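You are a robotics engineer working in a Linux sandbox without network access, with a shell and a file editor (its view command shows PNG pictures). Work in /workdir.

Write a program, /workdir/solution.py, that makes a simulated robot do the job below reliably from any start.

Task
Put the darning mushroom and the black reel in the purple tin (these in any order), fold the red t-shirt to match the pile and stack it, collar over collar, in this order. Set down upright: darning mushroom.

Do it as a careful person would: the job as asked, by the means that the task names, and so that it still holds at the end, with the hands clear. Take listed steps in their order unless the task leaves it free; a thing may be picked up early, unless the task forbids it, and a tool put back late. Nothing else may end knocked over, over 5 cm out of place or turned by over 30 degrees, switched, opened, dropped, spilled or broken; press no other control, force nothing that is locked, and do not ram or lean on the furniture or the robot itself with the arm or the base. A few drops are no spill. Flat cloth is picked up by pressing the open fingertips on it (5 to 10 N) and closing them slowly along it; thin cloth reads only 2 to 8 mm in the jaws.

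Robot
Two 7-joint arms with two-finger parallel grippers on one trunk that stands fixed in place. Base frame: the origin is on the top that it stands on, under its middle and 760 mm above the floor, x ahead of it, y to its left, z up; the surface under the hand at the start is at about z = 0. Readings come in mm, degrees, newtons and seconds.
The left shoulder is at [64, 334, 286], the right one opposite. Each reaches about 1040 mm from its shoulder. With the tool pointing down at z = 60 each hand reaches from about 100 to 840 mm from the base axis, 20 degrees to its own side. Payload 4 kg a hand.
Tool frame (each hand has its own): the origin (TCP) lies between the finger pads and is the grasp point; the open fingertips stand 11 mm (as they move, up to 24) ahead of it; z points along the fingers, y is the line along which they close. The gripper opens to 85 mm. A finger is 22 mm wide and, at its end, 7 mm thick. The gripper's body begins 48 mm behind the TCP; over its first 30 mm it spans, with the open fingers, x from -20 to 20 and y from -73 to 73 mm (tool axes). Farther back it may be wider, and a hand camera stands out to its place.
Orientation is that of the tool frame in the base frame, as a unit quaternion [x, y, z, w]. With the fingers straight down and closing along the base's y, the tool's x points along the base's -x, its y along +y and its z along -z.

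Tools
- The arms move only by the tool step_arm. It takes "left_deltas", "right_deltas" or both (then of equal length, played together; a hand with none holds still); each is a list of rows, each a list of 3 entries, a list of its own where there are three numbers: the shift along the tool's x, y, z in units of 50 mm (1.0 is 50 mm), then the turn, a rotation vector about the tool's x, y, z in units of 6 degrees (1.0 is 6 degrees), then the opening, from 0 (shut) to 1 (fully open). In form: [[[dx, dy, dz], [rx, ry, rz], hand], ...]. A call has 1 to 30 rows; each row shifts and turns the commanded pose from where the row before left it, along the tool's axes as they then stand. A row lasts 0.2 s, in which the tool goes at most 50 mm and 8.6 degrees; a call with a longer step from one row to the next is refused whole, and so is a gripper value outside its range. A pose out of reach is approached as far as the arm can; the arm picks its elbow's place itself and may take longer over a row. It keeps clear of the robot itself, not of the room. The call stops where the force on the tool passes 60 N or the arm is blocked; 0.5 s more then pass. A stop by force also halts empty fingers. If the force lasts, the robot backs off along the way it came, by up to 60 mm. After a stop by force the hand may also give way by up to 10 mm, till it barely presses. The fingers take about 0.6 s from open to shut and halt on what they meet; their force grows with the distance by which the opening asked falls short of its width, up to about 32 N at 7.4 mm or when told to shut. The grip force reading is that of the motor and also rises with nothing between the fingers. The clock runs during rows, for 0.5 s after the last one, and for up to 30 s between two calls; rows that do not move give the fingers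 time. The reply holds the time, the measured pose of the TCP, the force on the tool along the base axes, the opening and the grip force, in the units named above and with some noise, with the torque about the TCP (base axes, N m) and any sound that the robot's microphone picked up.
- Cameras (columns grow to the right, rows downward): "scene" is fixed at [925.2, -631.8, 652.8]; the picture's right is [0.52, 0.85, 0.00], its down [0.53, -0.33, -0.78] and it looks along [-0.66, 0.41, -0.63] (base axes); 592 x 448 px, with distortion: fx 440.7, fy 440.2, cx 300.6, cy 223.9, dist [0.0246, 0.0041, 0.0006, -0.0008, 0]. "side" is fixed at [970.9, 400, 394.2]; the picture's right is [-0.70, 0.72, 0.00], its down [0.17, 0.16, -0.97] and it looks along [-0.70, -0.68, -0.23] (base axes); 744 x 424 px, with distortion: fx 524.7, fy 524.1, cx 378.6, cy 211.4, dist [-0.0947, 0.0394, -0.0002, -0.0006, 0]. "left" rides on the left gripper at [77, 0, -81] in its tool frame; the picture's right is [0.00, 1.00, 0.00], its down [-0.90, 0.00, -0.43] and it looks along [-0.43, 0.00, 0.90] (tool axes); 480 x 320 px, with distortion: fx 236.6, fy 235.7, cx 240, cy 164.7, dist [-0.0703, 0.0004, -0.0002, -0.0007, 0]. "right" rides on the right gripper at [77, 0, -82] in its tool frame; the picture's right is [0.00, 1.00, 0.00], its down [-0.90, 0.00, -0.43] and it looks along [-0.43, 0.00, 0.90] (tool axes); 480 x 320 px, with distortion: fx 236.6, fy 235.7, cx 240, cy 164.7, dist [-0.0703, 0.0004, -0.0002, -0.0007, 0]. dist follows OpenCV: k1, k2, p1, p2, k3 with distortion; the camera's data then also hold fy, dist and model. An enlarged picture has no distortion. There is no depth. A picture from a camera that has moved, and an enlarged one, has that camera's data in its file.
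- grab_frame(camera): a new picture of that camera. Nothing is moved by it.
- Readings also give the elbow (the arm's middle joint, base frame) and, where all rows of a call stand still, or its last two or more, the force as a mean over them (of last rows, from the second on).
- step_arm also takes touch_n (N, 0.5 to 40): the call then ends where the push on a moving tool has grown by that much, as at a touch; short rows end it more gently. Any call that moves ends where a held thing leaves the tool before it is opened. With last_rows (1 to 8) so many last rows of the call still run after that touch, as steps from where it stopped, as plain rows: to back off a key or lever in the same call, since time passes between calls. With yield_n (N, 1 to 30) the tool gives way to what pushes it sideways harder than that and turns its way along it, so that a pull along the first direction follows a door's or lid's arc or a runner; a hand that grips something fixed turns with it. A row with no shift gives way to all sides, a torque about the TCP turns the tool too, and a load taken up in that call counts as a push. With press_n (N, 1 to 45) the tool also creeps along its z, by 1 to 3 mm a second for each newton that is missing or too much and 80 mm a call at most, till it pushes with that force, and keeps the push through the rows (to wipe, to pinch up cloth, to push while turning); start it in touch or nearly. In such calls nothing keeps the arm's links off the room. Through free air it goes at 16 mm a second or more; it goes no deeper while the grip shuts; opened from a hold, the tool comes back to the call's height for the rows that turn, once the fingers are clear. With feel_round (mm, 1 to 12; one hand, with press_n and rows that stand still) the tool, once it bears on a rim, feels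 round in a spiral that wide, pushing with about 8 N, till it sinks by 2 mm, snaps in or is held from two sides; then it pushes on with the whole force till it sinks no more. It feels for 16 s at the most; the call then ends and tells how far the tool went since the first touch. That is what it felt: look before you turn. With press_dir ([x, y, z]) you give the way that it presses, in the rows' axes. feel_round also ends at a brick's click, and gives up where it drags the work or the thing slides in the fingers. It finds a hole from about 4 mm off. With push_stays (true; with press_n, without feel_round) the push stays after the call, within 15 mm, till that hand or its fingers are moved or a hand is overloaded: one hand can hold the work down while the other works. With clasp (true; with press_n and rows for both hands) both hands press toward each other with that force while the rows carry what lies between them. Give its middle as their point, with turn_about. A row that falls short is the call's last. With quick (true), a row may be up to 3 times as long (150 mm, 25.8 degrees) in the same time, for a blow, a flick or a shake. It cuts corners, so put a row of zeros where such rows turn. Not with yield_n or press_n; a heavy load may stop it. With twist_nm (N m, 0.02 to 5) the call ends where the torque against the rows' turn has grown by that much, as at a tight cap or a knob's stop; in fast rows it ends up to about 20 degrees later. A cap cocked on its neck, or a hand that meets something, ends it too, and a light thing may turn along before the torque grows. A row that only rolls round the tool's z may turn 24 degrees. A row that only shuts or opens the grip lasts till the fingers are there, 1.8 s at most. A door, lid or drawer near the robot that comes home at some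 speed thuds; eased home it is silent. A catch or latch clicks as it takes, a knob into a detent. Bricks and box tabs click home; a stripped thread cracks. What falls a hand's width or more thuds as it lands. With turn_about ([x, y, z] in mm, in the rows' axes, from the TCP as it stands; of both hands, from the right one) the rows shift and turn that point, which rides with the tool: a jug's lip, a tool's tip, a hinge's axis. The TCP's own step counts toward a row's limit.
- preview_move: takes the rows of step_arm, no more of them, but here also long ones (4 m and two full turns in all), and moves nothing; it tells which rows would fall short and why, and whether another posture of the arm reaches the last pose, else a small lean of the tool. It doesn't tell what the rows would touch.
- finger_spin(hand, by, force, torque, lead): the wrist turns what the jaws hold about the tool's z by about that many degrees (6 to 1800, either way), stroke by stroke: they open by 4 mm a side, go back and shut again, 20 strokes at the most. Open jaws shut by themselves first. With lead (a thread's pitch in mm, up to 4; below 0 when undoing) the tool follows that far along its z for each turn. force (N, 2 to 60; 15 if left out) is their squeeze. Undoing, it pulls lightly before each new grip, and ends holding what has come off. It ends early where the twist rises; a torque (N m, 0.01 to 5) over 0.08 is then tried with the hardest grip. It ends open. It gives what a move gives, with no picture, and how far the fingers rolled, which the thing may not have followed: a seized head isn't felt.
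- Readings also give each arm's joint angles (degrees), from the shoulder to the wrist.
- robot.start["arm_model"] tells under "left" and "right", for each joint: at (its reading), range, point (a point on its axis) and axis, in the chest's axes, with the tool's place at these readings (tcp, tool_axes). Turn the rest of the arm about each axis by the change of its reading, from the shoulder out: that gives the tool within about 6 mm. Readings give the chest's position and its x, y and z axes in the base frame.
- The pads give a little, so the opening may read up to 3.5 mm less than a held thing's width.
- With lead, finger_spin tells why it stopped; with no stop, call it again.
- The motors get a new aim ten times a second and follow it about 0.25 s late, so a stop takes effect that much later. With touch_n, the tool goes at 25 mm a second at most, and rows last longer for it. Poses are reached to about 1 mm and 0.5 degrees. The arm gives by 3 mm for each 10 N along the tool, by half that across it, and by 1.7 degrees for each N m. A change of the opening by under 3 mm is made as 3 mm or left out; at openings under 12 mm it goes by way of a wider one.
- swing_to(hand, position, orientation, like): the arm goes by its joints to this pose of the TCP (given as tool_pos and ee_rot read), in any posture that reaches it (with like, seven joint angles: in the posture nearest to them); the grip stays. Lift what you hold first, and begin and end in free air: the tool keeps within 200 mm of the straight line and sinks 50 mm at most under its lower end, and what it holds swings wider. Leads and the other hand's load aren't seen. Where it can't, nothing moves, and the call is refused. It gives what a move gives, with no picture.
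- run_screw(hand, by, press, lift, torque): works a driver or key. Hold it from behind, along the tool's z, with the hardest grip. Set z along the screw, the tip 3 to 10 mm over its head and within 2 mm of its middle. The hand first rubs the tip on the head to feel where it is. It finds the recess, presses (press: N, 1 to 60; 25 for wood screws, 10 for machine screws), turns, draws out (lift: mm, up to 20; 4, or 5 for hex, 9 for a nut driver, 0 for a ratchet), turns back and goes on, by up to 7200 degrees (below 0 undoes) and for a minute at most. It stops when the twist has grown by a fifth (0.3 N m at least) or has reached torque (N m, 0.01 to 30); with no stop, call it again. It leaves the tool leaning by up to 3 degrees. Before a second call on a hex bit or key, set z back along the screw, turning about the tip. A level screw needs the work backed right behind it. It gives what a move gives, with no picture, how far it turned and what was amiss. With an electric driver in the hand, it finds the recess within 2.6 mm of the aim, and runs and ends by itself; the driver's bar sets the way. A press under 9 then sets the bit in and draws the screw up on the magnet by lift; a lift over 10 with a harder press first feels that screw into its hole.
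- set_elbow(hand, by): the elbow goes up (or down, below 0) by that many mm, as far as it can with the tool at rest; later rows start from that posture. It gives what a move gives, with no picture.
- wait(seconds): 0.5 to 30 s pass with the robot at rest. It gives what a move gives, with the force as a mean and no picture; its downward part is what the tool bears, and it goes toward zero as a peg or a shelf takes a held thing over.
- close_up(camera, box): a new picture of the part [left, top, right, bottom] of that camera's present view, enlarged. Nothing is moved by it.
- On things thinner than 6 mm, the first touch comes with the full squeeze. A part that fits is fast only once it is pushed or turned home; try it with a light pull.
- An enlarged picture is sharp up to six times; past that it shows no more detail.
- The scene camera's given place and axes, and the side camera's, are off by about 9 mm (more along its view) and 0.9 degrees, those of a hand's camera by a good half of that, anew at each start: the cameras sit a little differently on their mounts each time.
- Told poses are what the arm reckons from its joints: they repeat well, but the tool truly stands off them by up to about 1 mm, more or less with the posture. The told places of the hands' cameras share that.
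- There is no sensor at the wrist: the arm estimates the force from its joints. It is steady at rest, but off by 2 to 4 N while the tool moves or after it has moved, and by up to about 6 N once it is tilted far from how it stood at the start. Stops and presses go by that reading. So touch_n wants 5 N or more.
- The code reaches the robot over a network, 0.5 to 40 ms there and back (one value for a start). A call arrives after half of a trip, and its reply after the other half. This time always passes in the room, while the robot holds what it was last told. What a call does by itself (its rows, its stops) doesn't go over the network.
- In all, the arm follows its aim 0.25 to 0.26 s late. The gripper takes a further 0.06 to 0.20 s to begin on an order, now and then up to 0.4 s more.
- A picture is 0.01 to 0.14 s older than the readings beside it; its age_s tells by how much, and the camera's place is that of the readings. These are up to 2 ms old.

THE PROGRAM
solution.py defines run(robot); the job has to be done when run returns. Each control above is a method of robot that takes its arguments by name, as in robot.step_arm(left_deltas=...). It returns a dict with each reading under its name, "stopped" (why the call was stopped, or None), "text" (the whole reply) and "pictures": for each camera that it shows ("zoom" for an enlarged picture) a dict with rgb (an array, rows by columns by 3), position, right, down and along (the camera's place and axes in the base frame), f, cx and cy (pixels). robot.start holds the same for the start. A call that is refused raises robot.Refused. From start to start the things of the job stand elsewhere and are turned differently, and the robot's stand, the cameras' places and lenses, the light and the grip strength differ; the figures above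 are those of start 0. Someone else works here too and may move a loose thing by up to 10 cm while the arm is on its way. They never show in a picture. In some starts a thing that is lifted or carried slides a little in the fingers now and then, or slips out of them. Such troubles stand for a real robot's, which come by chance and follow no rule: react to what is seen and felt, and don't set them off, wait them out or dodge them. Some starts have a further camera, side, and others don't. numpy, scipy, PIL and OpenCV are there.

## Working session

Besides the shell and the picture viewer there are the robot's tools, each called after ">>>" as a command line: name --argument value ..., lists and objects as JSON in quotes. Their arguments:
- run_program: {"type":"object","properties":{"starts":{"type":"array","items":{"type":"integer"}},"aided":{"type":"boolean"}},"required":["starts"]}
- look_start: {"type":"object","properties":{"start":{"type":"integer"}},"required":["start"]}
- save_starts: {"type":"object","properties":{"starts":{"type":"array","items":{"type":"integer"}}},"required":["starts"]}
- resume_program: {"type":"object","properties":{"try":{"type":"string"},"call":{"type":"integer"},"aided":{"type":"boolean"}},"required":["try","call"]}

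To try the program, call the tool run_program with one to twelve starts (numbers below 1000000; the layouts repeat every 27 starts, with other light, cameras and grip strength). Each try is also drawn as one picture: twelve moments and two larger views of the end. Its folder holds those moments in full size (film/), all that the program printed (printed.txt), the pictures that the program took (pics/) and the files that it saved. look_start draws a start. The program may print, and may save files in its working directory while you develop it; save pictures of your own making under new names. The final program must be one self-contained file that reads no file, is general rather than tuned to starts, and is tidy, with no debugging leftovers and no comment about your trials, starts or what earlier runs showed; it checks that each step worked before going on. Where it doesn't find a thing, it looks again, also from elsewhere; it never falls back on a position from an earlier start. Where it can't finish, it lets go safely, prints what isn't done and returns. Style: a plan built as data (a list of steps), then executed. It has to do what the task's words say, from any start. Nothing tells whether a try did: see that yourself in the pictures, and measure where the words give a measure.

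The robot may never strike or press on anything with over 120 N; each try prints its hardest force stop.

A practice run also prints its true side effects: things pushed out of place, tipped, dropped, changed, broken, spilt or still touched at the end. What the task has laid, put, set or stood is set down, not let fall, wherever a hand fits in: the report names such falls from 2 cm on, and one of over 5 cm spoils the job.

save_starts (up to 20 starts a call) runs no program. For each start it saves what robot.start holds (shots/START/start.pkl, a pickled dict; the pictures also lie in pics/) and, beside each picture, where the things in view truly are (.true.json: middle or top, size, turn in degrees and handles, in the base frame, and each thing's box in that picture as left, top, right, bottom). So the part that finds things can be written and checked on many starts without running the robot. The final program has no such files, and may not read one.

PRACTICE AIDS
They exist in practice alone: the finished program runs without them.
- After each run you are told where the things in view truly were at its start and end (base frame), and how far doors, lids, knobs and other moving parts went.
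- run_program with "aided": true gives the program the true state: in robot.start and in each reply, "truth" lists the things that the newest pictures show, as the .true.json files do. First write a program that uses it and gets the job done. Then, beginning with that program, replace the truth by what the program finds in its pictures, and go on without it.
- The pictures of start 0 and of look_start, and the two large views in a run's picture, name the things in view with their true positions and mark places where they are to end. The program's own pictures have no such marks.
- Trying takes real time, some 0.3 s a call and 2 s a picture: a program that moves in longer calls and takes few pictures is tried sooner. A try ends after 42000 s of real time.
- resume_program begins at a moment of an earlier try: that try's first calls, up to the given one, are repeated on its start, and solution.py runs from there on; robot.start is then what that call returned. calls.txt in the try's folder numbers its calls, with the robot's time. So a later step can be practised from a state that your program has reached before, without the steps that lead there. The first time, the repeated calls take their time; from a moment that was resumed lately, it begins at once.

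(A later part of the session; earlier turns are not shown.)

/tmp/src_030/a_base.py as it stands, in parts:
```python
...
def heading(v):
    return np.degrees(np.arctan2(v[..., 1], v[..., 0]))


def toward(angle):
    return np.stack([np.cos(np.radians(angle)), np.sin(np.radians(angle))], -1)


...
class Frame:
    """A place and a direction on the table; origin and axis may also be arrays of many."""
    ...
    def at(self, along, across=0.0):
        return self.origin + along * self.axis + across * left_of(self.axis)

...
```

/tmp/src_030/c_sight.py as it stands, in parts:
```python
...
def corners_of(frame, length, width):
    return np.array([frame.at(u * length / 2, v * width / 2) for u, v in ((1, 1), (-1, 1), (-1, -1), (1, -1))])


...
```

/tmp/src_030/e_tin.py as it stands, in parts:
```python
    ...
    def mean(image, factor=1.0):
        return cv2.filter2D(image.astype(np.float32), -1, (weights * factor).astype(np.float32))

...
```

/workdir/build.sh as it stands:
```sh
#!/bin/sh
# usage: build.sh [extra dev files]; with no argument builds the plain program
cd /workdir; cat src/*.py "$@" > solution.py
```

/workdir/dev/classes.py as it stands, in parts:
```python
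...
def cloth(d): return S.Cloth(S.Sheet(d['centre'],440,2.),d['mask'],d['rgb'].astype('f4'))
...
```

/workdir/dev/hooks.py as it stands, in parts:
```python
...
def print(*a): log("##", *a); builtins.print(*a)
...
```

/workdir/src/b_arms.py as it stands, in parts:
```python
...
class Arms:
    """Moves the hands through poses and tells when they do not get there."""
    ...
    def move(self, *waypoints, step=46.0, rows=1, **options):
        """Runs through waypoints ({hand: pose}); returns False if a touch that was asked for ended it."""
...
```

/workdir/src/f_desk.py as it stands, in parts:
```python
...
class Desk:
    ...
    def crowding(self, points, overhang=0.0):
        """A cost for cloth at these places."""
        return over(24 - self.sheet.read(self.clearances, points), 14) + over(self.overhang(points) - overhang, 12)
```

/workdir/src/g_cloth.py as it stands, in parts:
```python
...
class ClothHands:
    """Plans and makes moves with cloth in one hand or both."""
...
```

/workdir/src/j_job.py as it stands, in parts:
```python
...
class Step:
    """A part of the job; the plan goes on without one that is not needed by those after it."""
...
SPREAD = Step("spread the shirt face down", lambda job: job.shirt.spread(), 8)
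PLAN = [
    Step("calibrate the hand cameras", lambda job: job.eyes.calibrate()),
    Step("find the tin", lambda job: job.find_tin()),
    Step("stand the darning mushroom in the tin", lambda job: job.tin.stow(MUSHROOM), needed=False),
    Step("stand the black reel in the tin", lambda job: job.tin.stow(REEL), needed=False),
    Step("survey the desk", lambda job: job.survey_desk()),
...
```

```bash
cd /workdir; ls dev; grep -ln "m_start" dev/*.py /tmp/*.py /tmp/*.sh 2>/dev/null | head; sed -n 1,200p dev/mock.py 2>/dev/null | cut -c1-220 | grep -n "argv\|^class \|    def \|^def \|__main__" ; sed -n 185,254p src/h_spread.py
```

```text
S.py
abstract.py
classes.py
common.py
e1.py
e2.py
e3.py
e4.py
e5.py
e6.py
e7.py
ed.py
elb.py
folds.py
hems.py
hooks.py
kin.py
lib0.py
lib1.py
limit.py
looks.py
mkres.py
mock.py
mock0.py
mont.py
o.py
offsets.pkl
pics.py
pinches.py
r0.py
r1.py
relays.py
res.py
rough.py
see.py
sheet.py
short.py
sides.py
story.py
t.py
t_col.py
t_map.py
t_place.py
t_rec.py
t_see.py
tips.py
tl.py
top.py
dev/mock.py
9:def R2(a): a=np.radians(a); return np.array([[np.cos(a),-np.sin(a)],[np.sin(a),np.cos(a)]])
10:class Cloth:
11:    def __init__(s,centre,rng,state):
33:    def step(s,tips,ground):
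50:class Mock:
52:    def __init__(s,i,state='heap',seed=0):
71:    def toD(s,P): return (P[...,:2]-s.D[1])@s.D[0]
72:    def ground(s,X):
75:    def step_arm(s,left_deltas=None,right_deltas=None,touch_n=None):
115:    def swing_to(s,hand,position,orientation,like):
120:    def preview_move(s,left_deltas=None,right_deltas=None):
129:    def cam(s,c):
135:    def render(s,p):
140:        def poly(P,col):
145:        def box(c,size,yaw,z0,z1,col): poly(np.array([np.r_[c[:2]+R2(yaw)@(np.array(size[:2])*[a,b]/2),z] for a in(1,-1) for b in(1,-1) for z in(z0,z1)]),col)
146:        def cyl(c,r0,r1,z0,z1,col): poly(np.array([np.r_[c[:2]+R2(a)[0]*r,z] for a in range(0,360,20) for r,z in((r0,z0),(r1,z1))]),col)
159:    def truth(s):
162:    def grab_frame(s,camera): return dict(pictures={camera:s.render(s.cam(camera))},truth=s.truth())
163:    def close_up(s,camera,box):
167:if __name__=='__main__':
168:    i=int(sys.argv[1]); d=f'/workdir/mock/m_start{i}'; os.system(f'rm -rf {d}'); os.makedirs(d); os.chdir(d)
171:    m=Mock(i,eval(sys.argv[2]) if len(sys.argv)>2 else 'heap'); mod.MOCK_COLLAR=m.D[0]@[-1,0]; t=time.time(); mod.run(m); print('sim',round(m.t),'calls',m.calls,'wall',round(time.time()-t),m.worst)
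        self.last, self.blind_lays, self.doubts, self.tried, self.passed_at = None, 0, 0, [], None

    def laying(self, holds, span, side, shape, ranking, extra, relay=None):
        for cost, frame in ranking:
            course = laying_course(holds, span, frame, side, shape[:, 0].max(), RUN_UP if relay else 0)
            lift, top = (np.array(list(points.values()))[[0, -1], :2] for points, _ in course[:2])
            sweep = self.desk.crowding(np.linspace(np.linspace(*lift, 5), np.linspace(*top, 5), 5)[:-1], 250).max()
            yield Move(holds, course, -STROKE * frame.axis, np.array([frame.at(u, v) for u, v in shape]), span,
                       0.7 * cost + extra + min(0.7 * sweep, 2 * FEASIBLE), relay)

    def hold_at(self, tip):
        """A pinch at a tip; on the pile it reaches in farther, to where the inner finger finds firm ground."""
        inset = 2 * INSET if self.desk.level(tip.point + 2 * INSET * tip.inward) else INSET
        spot = tip.point + inset * tip.inward
        return Hold(spot, tip.inward, self.desk.level(spot), inset=inset)

    def usable(self, *tips):
        """Whether one hand can pinch this tip, or the left and the right hand these two."""
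        return all(self.desk.overhang(tip.point) < 5 for tip in tips) and (
            len(tips) == 1 or self.hands.planner.reach_of_both(*(tip.point for tip in tips)) < 14)

    def drags(self, cloth):
        """Hanging the shirt from one tip and drawing it out into a line."""
        tips = [tip for tip in cloth.tips() if self.usable(tip)][:4]
        if len(tips) < 2:
            others = (cloth.tip_at(point) for point in cloth.outline[::len(cloth.outline) // 6])
            tips += filter(self.usable, others)
        for tip, hand in itertools.product(tips, HANDS):
            yield from self.laying({hand: self.hold_at(tip)}, 0, 1, LINE_SHAPE, self.placer.line_frames(hand),
                                   40 * (tip.share - 0.2) + 0.5)

    def stretches(self, tips, extra):
        """Stretching the shirt between two tips, whichever corners they may be."""
        span, shape = (470, LONG_SHAPE) if norm(tips[0].point - tips[1].point) > 345 else (290, DEEP_SHAPE)
        for order, side in itertools.product(itertools.permutations(tips), (1, -1)):
            if self.usable(*order):
                holds = {hand: self.hold_at(tip) for hand, tip in zip(HANDS, order)}
                yield from self.laying(holds, span, side, shape, self.placer.sheet_frames(span, side, shape), extra)

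    def untanglings(self, cloth):
        """The two ends of a line; after a stretch, the tip that hung lowest and one of those that were held."""
        tips = cloth.tips()
        if self.last is None or len(tips) < 2 or self.blind_lays >= 3:
            return
        held = [pose[:2] for pose in self.last.path[-1].values()]
        near = [min(tips, key=lambda tip: norm(tip.point - spot) + 150 * tip.share) for spot in held]
        if len(held) == 1:
            far = max(tips, key=lambda tip: norm(tip.point - held[0]) - 200 * tip.share)
        else:
            line = Frame(held[0], unit(held[1] - held[0]))
            far = max(tips, key=lambda tip: abs(line.local(tip.point)[1]) - 500 * tip.share)
        for tip, thickness in zip(near, self.hands.thicknesses):
            if norm(tip.point - far.point) > (300 if len(held) == 1 else 170):
                yield from self.stretches((tip, far), 15 * tip.share + 0.8 * thickness - 7)

    def weariness(self, relay, smooth):
        """A cost for a kind of relay that has just been made, and for one that keeps coming round to no end."""
        repeats = len(list(itertools.takewhile(lambda tried: tried.kind == relay.kind, reversed(self.tried))))
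        rounds = self.tried.count(relay) * (relay.kind != "cuff" and not relay.finishes)
        return (3.0 if smooth and relay.finishes else 8.0) * repeats + 6.0 * rounds

    def relayings(self, cloth, lie, frame, face):
        """Laying the shirt flat by two neighbouring corners that are in sight."""
        corners = cloth.corners(lie, frame)
        smooth = lie.level if lie.folded else cloth.roughness(frame) < self.tolerance()
        for relay in self.placer.relays:
            pair = [(name, side * face) for name, side in relay.pair]
            if all(corner in corners for corner in pair) and self.usable(*(corners[corner] for corner in pair)):
                holds, doubt = {}, self.weariness(relay, smooth)
                for hand, corner in zip(HANDS, pair):
```

```bash
cd /workdir; sed -n 10,74p dev/mock.py | cut -c1-240; sed -n 167,172p dev/mock.py; tail -22 dev/hooks.py | cut -c1-200
```

```text
class Cloth:
    def __init__(s,centre,rng,state):
        P=[]
        for a,b in zip(POLY,np.roll(POLY,-1,0)):
            n=max(1,round(np.linalg.norm(b-a)/22)); P+=[a+(b-a)*k/n for k in range(n)]
        c=POLY.astype('f4')
        P+=[(u,v+(i%2)*11) for i,u in enumerate(np.arange(0,440,19.)) for v in np.arange(-250,250,22.) if cv2.pointPolygonTest(c,(u,v+(i%2)*11),True)>12]
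        s.uv=P=np.array(P); T=Delaunay(P).simplices; s.T=T=T[[cv2.pointPolygonTest(c,tuple(P[t].mean(0)),True)>0.5 for t in T]]
        E=np.unique(np.sort(np.r_[T[:,:2],T[:,1:],T[:,::2]],1),axis=0); s.groups=[]; E=list(map(tuple,E))
        while E:
            used=set(); g=[]; rest=[]
            for e in E:
                if e[0] in used or e[1] in used: rest.append(e)
                else: g.append(e); used|=set(e)
            g=np.array(g); s.groups.append((g[:,0],g[:,1],np.linalg.norm(P[g[:,0]]-P[g[:,1]],axis=1))); E=rest
        s.idx=[np.linalg.norm(P-k,axis=1).argmin() for k in((0,158),(0,-158),(335,-248),(335,248),(423,0))]
        X=P-[200,0]
        if state=='heap':
            for k in range(4):
                X=X-X.mean(0); n=R2(rng.uniform(0,360))[0]; d=X@n-rng.uniform(15,50); X=X-2*np.maximum(d,0)[:,None]*n
            X=X-X.mean(0)
        else: X=(X*[1,state[1]])@R2(state[0]).T
        s.X=np.c_[X+centre,np.zeros(len(X))]; s.pins={}
    def step(s,tips,ground):
        if not s.pins: return
        X=s.X; w=np.ones(len(X))
        for h,(i,o) in s.pins.items(): X[i]=tips[h]+o; w[i]=0
        for it in range(3):
            old=X.copy(); g=ground(X); X[:,2]=np.where(w>0,np.maximum(X[:,2]-5,np.minimum(g,X[:,2]+3)),X[:,2])
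            for k in range(4):
                for h,(i,o) in s.pins.items():
                    d=X-X[i[0]]; L=np.linalg.norm(d,axis=1)+1e-9; m=np.linalg.norm(s.uv-s.uv[i[0]],axis=1)*1.03+8
                    X-=d*(np.maximum(L-m,0)/L*w)[:,None]
                ww=w*np.where(X[:,2]<=g+.5,.25,1)
                for a,b,L0 in s.groups:
                    d=X[b]-X[a]; L=np.linalg.norm(d,axis=1)+1e-9; e=L-L0; e=np.where((e<0)&(ww[a]+ww[b]<.6),e*.05,np.where(e<0,e*.8,e))
                    c=d*(e/L/(ww[a]+ww[b]+1e-9))[:,None]; X[a]+=c*ww[a,None]; X[b]-=c*ww[b,None]
                X[:,2]=np.where(w>0,np.maximum(X[:,2],np.minimum(g,old[:,2]+3)),X[:,2])
            st=(X[:,2]<=g+.5)&(w>0); m=np.linalg.norm(X[st,:2]-old[st,:2],axis=1)+1e-9
            X[st,:2]=old[st,:2]+(X[st,:2]-old[st,:2])*(np.maximum(m-.8,0)/m)[:,None]
class Mock:
    class Refused(Exception): pass
    def __init__(s,i,state='heap',seed=0):
        s.start=load(i); s.st={k:v for k,v in s.start.items() if k not in('pictures',)}; s.st['pictures']={}
        s.arm={h:Arm(s.start,h) for h in('left','right')}; s.q={h:s.arm[h].q0.copy() for h in s.arm}; s.t=0; s.calls=0
        s.cmd={h:(np.array(s.st[h+'_tool_pos'],float),Rot.from_quat(s.st[h+'_ee_rot'])) for h in s.arm}; s.gap={h:85. for h in s.arm}
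        T={}
        for j in ([i,1] if i in(1,2,5,6,7,10,16,21,22,23) else [i] if i==11 else [i,0,4,8,9,13,14,3]):
          for f in glob.glob(f'/workdir/shots/{j}/pics/*.true.json'):
            for t in json.load(open(f))['things']:
                if 'centre' in t: T.setdefault(t['name'],t)
        s.T=T; s.lay='A' if i in(1,2,5,6,7,10,16,21,22,23) else 'C' if i==11 else 'B'
        s.D={'A':(np.eye(2),np.zeros(2)),'C':(np.eye(2),np.array([0,-200.])),'B':(R2(45),np.array([353,-495.]))}[s.lay]
        s.obj={n:np.array(T[n]['centre'][:2]+[9.]) for n in('darning mushroom','black reel')}; s.held={}
        s.cloth=Cloth(np.array(T['red t-shirt']['centre'][:2]),np.random.default_rng(seed+i),state)
        s.mount={}
        for h in s.arm:
            p=s.start['pictures'][h]; R=s.cmd[h][1].as_matrix()
            s.mount[h]=(np.array(p['position'])-s.cmd[h][0])@R,np.array([p[k] for k in('right','down','along')])@R
        s.gains={c:sys.modules['sol'].white_gains(p['rgb']) for c,p in s.start['pictures'].items()}
        s.worst=dict(short=0,near=1e9)
    def toD(s,P): return (P[...,:2]-s.D[1])@s.D[0]
    def ground(s,X):
        p=s.T['folded yellow t-shirt']; l=(X[:,:2]-p['centre'][:2])@R2(p['yaw'])
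        return np.where((np.abs(l)<[95,115]).all(1),51.,np.where(s.toD(X)[:,0]>556,-700.,0))
if __name__=='__main__':
    i=int(sys.argv[1]); d=f'/workdir/mock/m_start{i}'; os.system(f'rm -rf {d}'); os.makedirs(d); os.chdir(d)
    import types; mod=types.ModuleType('sol'); sys.modules['sol']=mod; mod.MOCK=True
    exec(compile(open('/workdir/solution.py').read(),'/workdir/solution.py','exec'),mod.__dict__)
    m=Mock(i,eval(sys.argv[2]) if len(sys.argv)>2 else 'heap'); mod.MOCK_COLLAR=m.D[0]@[-1,0]; t=time.time(); mod.run(m); print('sim',round(m.t),'calls',m.calls,'wall',round(time.time()-t),m.worst)
    if "setup" in globals(): setup(robot)
    try: _run(DEV["spy"])
    except Exception: log(traceback.format_exc()); builtins.print(traceback.format_exc()[-600:])
    DEV["tag"] = "end"; snap("scene", "side"); log("END t", DEV["time"], "wall", round(time.time() - DEV["t0"]))

def tips_log(what, holds):
    arms = DEV["job"].arms
    log("TIPS", what, " | ".join(f"{h} z{np.round(o.heights(moved(arms.now(h), gap=arms.gap(h))), 1).tolist()} cmd{np.round(o.heights(arms.pose[h]), 1).tolist()} pitch {arms.now(h)[TILT] @ o.inward:.1
hook(ClothHands, "press_on", after=lambda r, s, holds, poses, force: log("SEAT", {h: np.round(o.heights(r[h]) + GIVE * force, 1).tolist() for h, o in holds.items() if h in r}))
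hook(ClothHands, "pinch", after=lambda r, s, holds, poses, c: tips_log("shut", holds))

BRIEF = []
hook(Shirt, "put_on_pile", before=lambda s, c: DEV.update(stacking=True), after=lambda r, s, c: DEV.update(stacking=False))
hook(Job, "let_go", before=lambda job: DEV.update(stacking=False))
hook(Arms, "carry", after=lambda r, arms, *a, **k: DEV.get("stacking") and snap("scene", "side"))
hook(ClothHands, "pinch", after=lambda r, s, holds, poses, c: DEV.get("stacking") and BRIEF.append("g" + "/".join(str(s.arms.gap(h)) for h in holds)))
hook(Shirt, "folded", before=lambda s, c, length: s.frame is s.desk.pile and BRIEF.append("ext" + str(ints(c.extent(s.desk.pile))).replace(" ", "")))
hook(Shirt, "spread", after=lambda r, s: BRIEF.append(f"spread@{s.hands.moves_made}"))
_run2 = run
def run(robot):
    _run2(robot)
    builtins.print("BRIEF", " ".join(BRIEF), "moves", DEV["job"].shirt and DEV["job"].shirt.hands.moves_made, "wall", round(time.time() - DEV["t0"]))
```

```bash
cd /workdir; cat > dev/e8.py <<'E'

PILE_RIM = -10.0
_g = Arms.gap
Arms.gap = lambda s, h: 8.0 if 0.5 < _g(s, h) < 5 else _g(s, h)
_plain = run
class Enough(Exception): pass
def run(robot):
    global SPREAD
    def put(job):
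        d = job.shirt.desk; d.pile_size = np.array([223., 186.]); c = robot.cloth; uv = c.uv.copy()
        uv[:, 1] = np.where(np.abs(uv[:, 1]) > 90, np.sign(uv[:, 1]) * 180 - uv[:, 1], uv[:, 1])
        uv[:, 0] = np.where(uv[:, 0] > 218, 436 - uv[:, 0], uv[:, 0]) - 107
        fr = Frame(d.pile.origin, toward(heading(d.pile.axis) + 9))
        c.X = np.c_[fr.at(uv[:, :1], uv[:, 1:]), np.full(len(uv), 56.)]
        job.shirt.expected = corners_of(d.pile, *d.pile_size)
    stack = PLAN[9]
    PLAN[:] = [PLAN[0], PLAN[1], PLAN[4], Step("put", put), stack, SPREAD]
    perform = ClothHands.perform
    def spy(s, move, cloth):
        perform(s, move, cloth)
        X = robot.cloth.X
        print("move", {h: (o.spot.round(), o.ground) for h, o in move.holds.items()}, "cost", round(move.cost, 1), "cloth at", X.mean(0).round(), "on pile", (X[:, 2] > 40).mean().round(2))
        if s.moves_made >= 2: raise Enough
    ClothHands.perform = spy
    try: _plain(robot)
    except Enough: print("enough")
E
./build.sh dev/e8.py; (timeout 500 python3 dev/mock.py 0 > /tmp/k0.txt 2>&1 &  timeout 500 python3 dev/mock.py 1 > /tmp/k1.txt 2>&1; wait); timeout 300 python3 dev/mock.py 11 > /tmp/k11.txt 2>&1; ./build.sh; tail -n 12 /tmp/k0.txt /tmp/k1.txt /tmp/k11.txt | cut -c1-220
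```

```text
==> /tmp/k0.txt <==
stack the shirt on the pile: the shirt lies askew on the pile
move {'right': (array([522.,  14.]), np.float64(51.0))} cost 4.1 cloth at [ 573. -274.    0.] on pile 0.0
move {'left': (array([ 615., -109.]), np.float64(0.0)), 'right': (array([ 519., -484.]), np.float64(0.0))} cost 9.5 cloth at [ 515. -440.    0.] on pile 0.0
enough
sim 71 calls 35 wall 152 {'short': 0, 'near': np.float64(210.9442557911753)}

==> /tmp/k1.txt <==
stack the shirt on the pile: the shirt lies askew on the pile
move {'right': (array([339., 218.]), np.float64(51.0))} cost 5.3 cloth at [275. -38.   0.] on pile 0.0
move {'left': (array([191.,  92.]), np.float64(0.0)), 'right': (array([ 399., -232.]), np.float64(0.0))} cost 10.6 cloth at [259. -77.   0.] on pile 0.0
enough
sim 72 calls 35 wall 168 {'short': 0, 'near': np.float64(187.10601651318163)}

==> /tmp/k11.txt <==
stack the shirt on the pile: the shirt lies askew on the pile
move {'right': (array([324., 111.]), np.float64(51.0))} cost 6.8 cloth at [ 128. -720.    0.] on pile 0.0
move {'right': (array([ 210., -569.]), np.float64(0.0))} cost 7.3 cloth at [ 142. -715.    0.] on pile 0.0
enough
sim 80 calls 36 wall 11 {'short': np.float64(17.745105736180683), 'near': np.float64(169.23789601231505)}
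```

```bash
cd /workdir; ./build.sh; cp -r src keep/src_033; python3 -c "
import solution as s; print(s.TIME_ALLOWED, s.MOVE_TIME, [p.name for p in s.PLAN])"; python3 -m pyflakes solution.py 2>&1 | head; awk 'length>120' solution.py | wc -l; grep -nE "open\(|pickle|truth|imwrite|DEV|MOCK|np\.(load|save)|start [0-9]" solution.py | head; grep -n "print(" solution.py; echo; grep -nE "^\s*#" solution.py | cut -c1-130; echo; diff keep/final_032.py solution.py; sed -n 1,22p solution.py
```

```text
40500.0 950.0 ['calibrate the hand cameras', 'find the tin', 'stand the darning mushroom in the tin', 'stand the black reel in the tin', 'survey the desk', 'spread the shirt face down', "fold in the shirt's left side", "fold in the shirt's right side", "fold the shirt's upper half down", 'stack the shirt on the pile', 'see that the darning mushroom still stands in the tin', 'see that the black reel still stands in the tin']
python3.13: No module named pyflakes
0
2269:            print(f"{step.name}: {trouble}")
2279:    print("not done: " + "; ".join(undone) if undone else "all steps are done")

36:# ---------------------------------------------------------------- geometry
120:# ---------------------------------------------------------------- the arms
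514:# ---------------------------------------------------------------- sight
807:# ---------------------------------------------------------------- the shirt
814:# Landmarks of one half of the flat shirt: along it from the hem, and across from its middle.
962:# ---------------------------------------------------------------- the tin
1191:# ---------------------------------------------------------------- the desk
1268:# ---------------------------------------------------------------- handling cloth
1272:# A pressed fingertip lower than the first figure has nothing under it; one above the second stands on a thing.
1661:# ---------------------------------------------------------------- spreading the shirt
1666:# The real time that the job may take, and about how much of it one move with the cloth takes, in seconds.
1670:# The ground that the laid cloth covers, behind and beside the held line.
1962:# ---------------------------------------------------------------- folding and stacking
1967:# Where along the shirt a side crease is gauged, and how much cloth a fold needs to spare there.
1970:# How far the shirt may be pulled along before it is halved, lest it end too near the robot, and at what price.
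2200:# ---------------------------------------------------------------- the job

2115a2116,2118
>     def may_start_anew(self):
>         return self.moves_left() > 9
> 
2118c2121
<         return 24.0 if self.moves_left() > 9 else 40.0
---
>         return 24.0 if self.may_start_anew() else 40.0
2173,2180c2176,2182
<         for attempt in range(3):
<             cloth = self.look(10)
<             if np.abs(cloth.extent(self.desk.pile) - [-half, half]).max() < self.leeway() + 1:
<                 self.folded(cloth, self.desk.pile_size[0])
<                 return
<             if attempt < 2:
<                 self.put_on_pile(cloth)
<         raise Untidy("the shirt does not lie square on the pile")
---
>         cloth = self.look(10)
>         extent = cloth.extent(self.frame)
>         if np.abs(extent - [-half, half]).max() > self.leeway() + 1:
>             raise Untidy("the shirt lies off the pile's edges")
>         if self.may_start_anew() and cloth.sheet.area(cloth.mask) < 0.83 * np.ptp(extent, axis=0).prod():
>             raise Untidy("the shirt lies askew on the pile")
>         self.folded(cloth, self.desk.pile_size[0])
"""Put the darning mushroom and the black reel in the purple tin, then fold the red t-shirt onto the pile.

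Lengths are in mm and angles in degrees, in the robot's base frame. A hand's pose is the vector
(x, y, z, yaw, tilt_x, tilt_y, opening): the place of its shut fingertips, the heading of its camera
side, and the lean of its fingers from straight down.
"""
import itertools
import re
import time
from contextlib import suppress
from dataclasses import dataclass, replace
from functools import partial

import cv2
import numpy as np
from scipy import ndimage, optimize
from scipy.spatial.transform import Rotation

HANDS = ("left", "right")
YAW, TILT, GAP = 3, slice(4, 6), 6
OPEN, HELD_GAP = 85.0, 0.5
```

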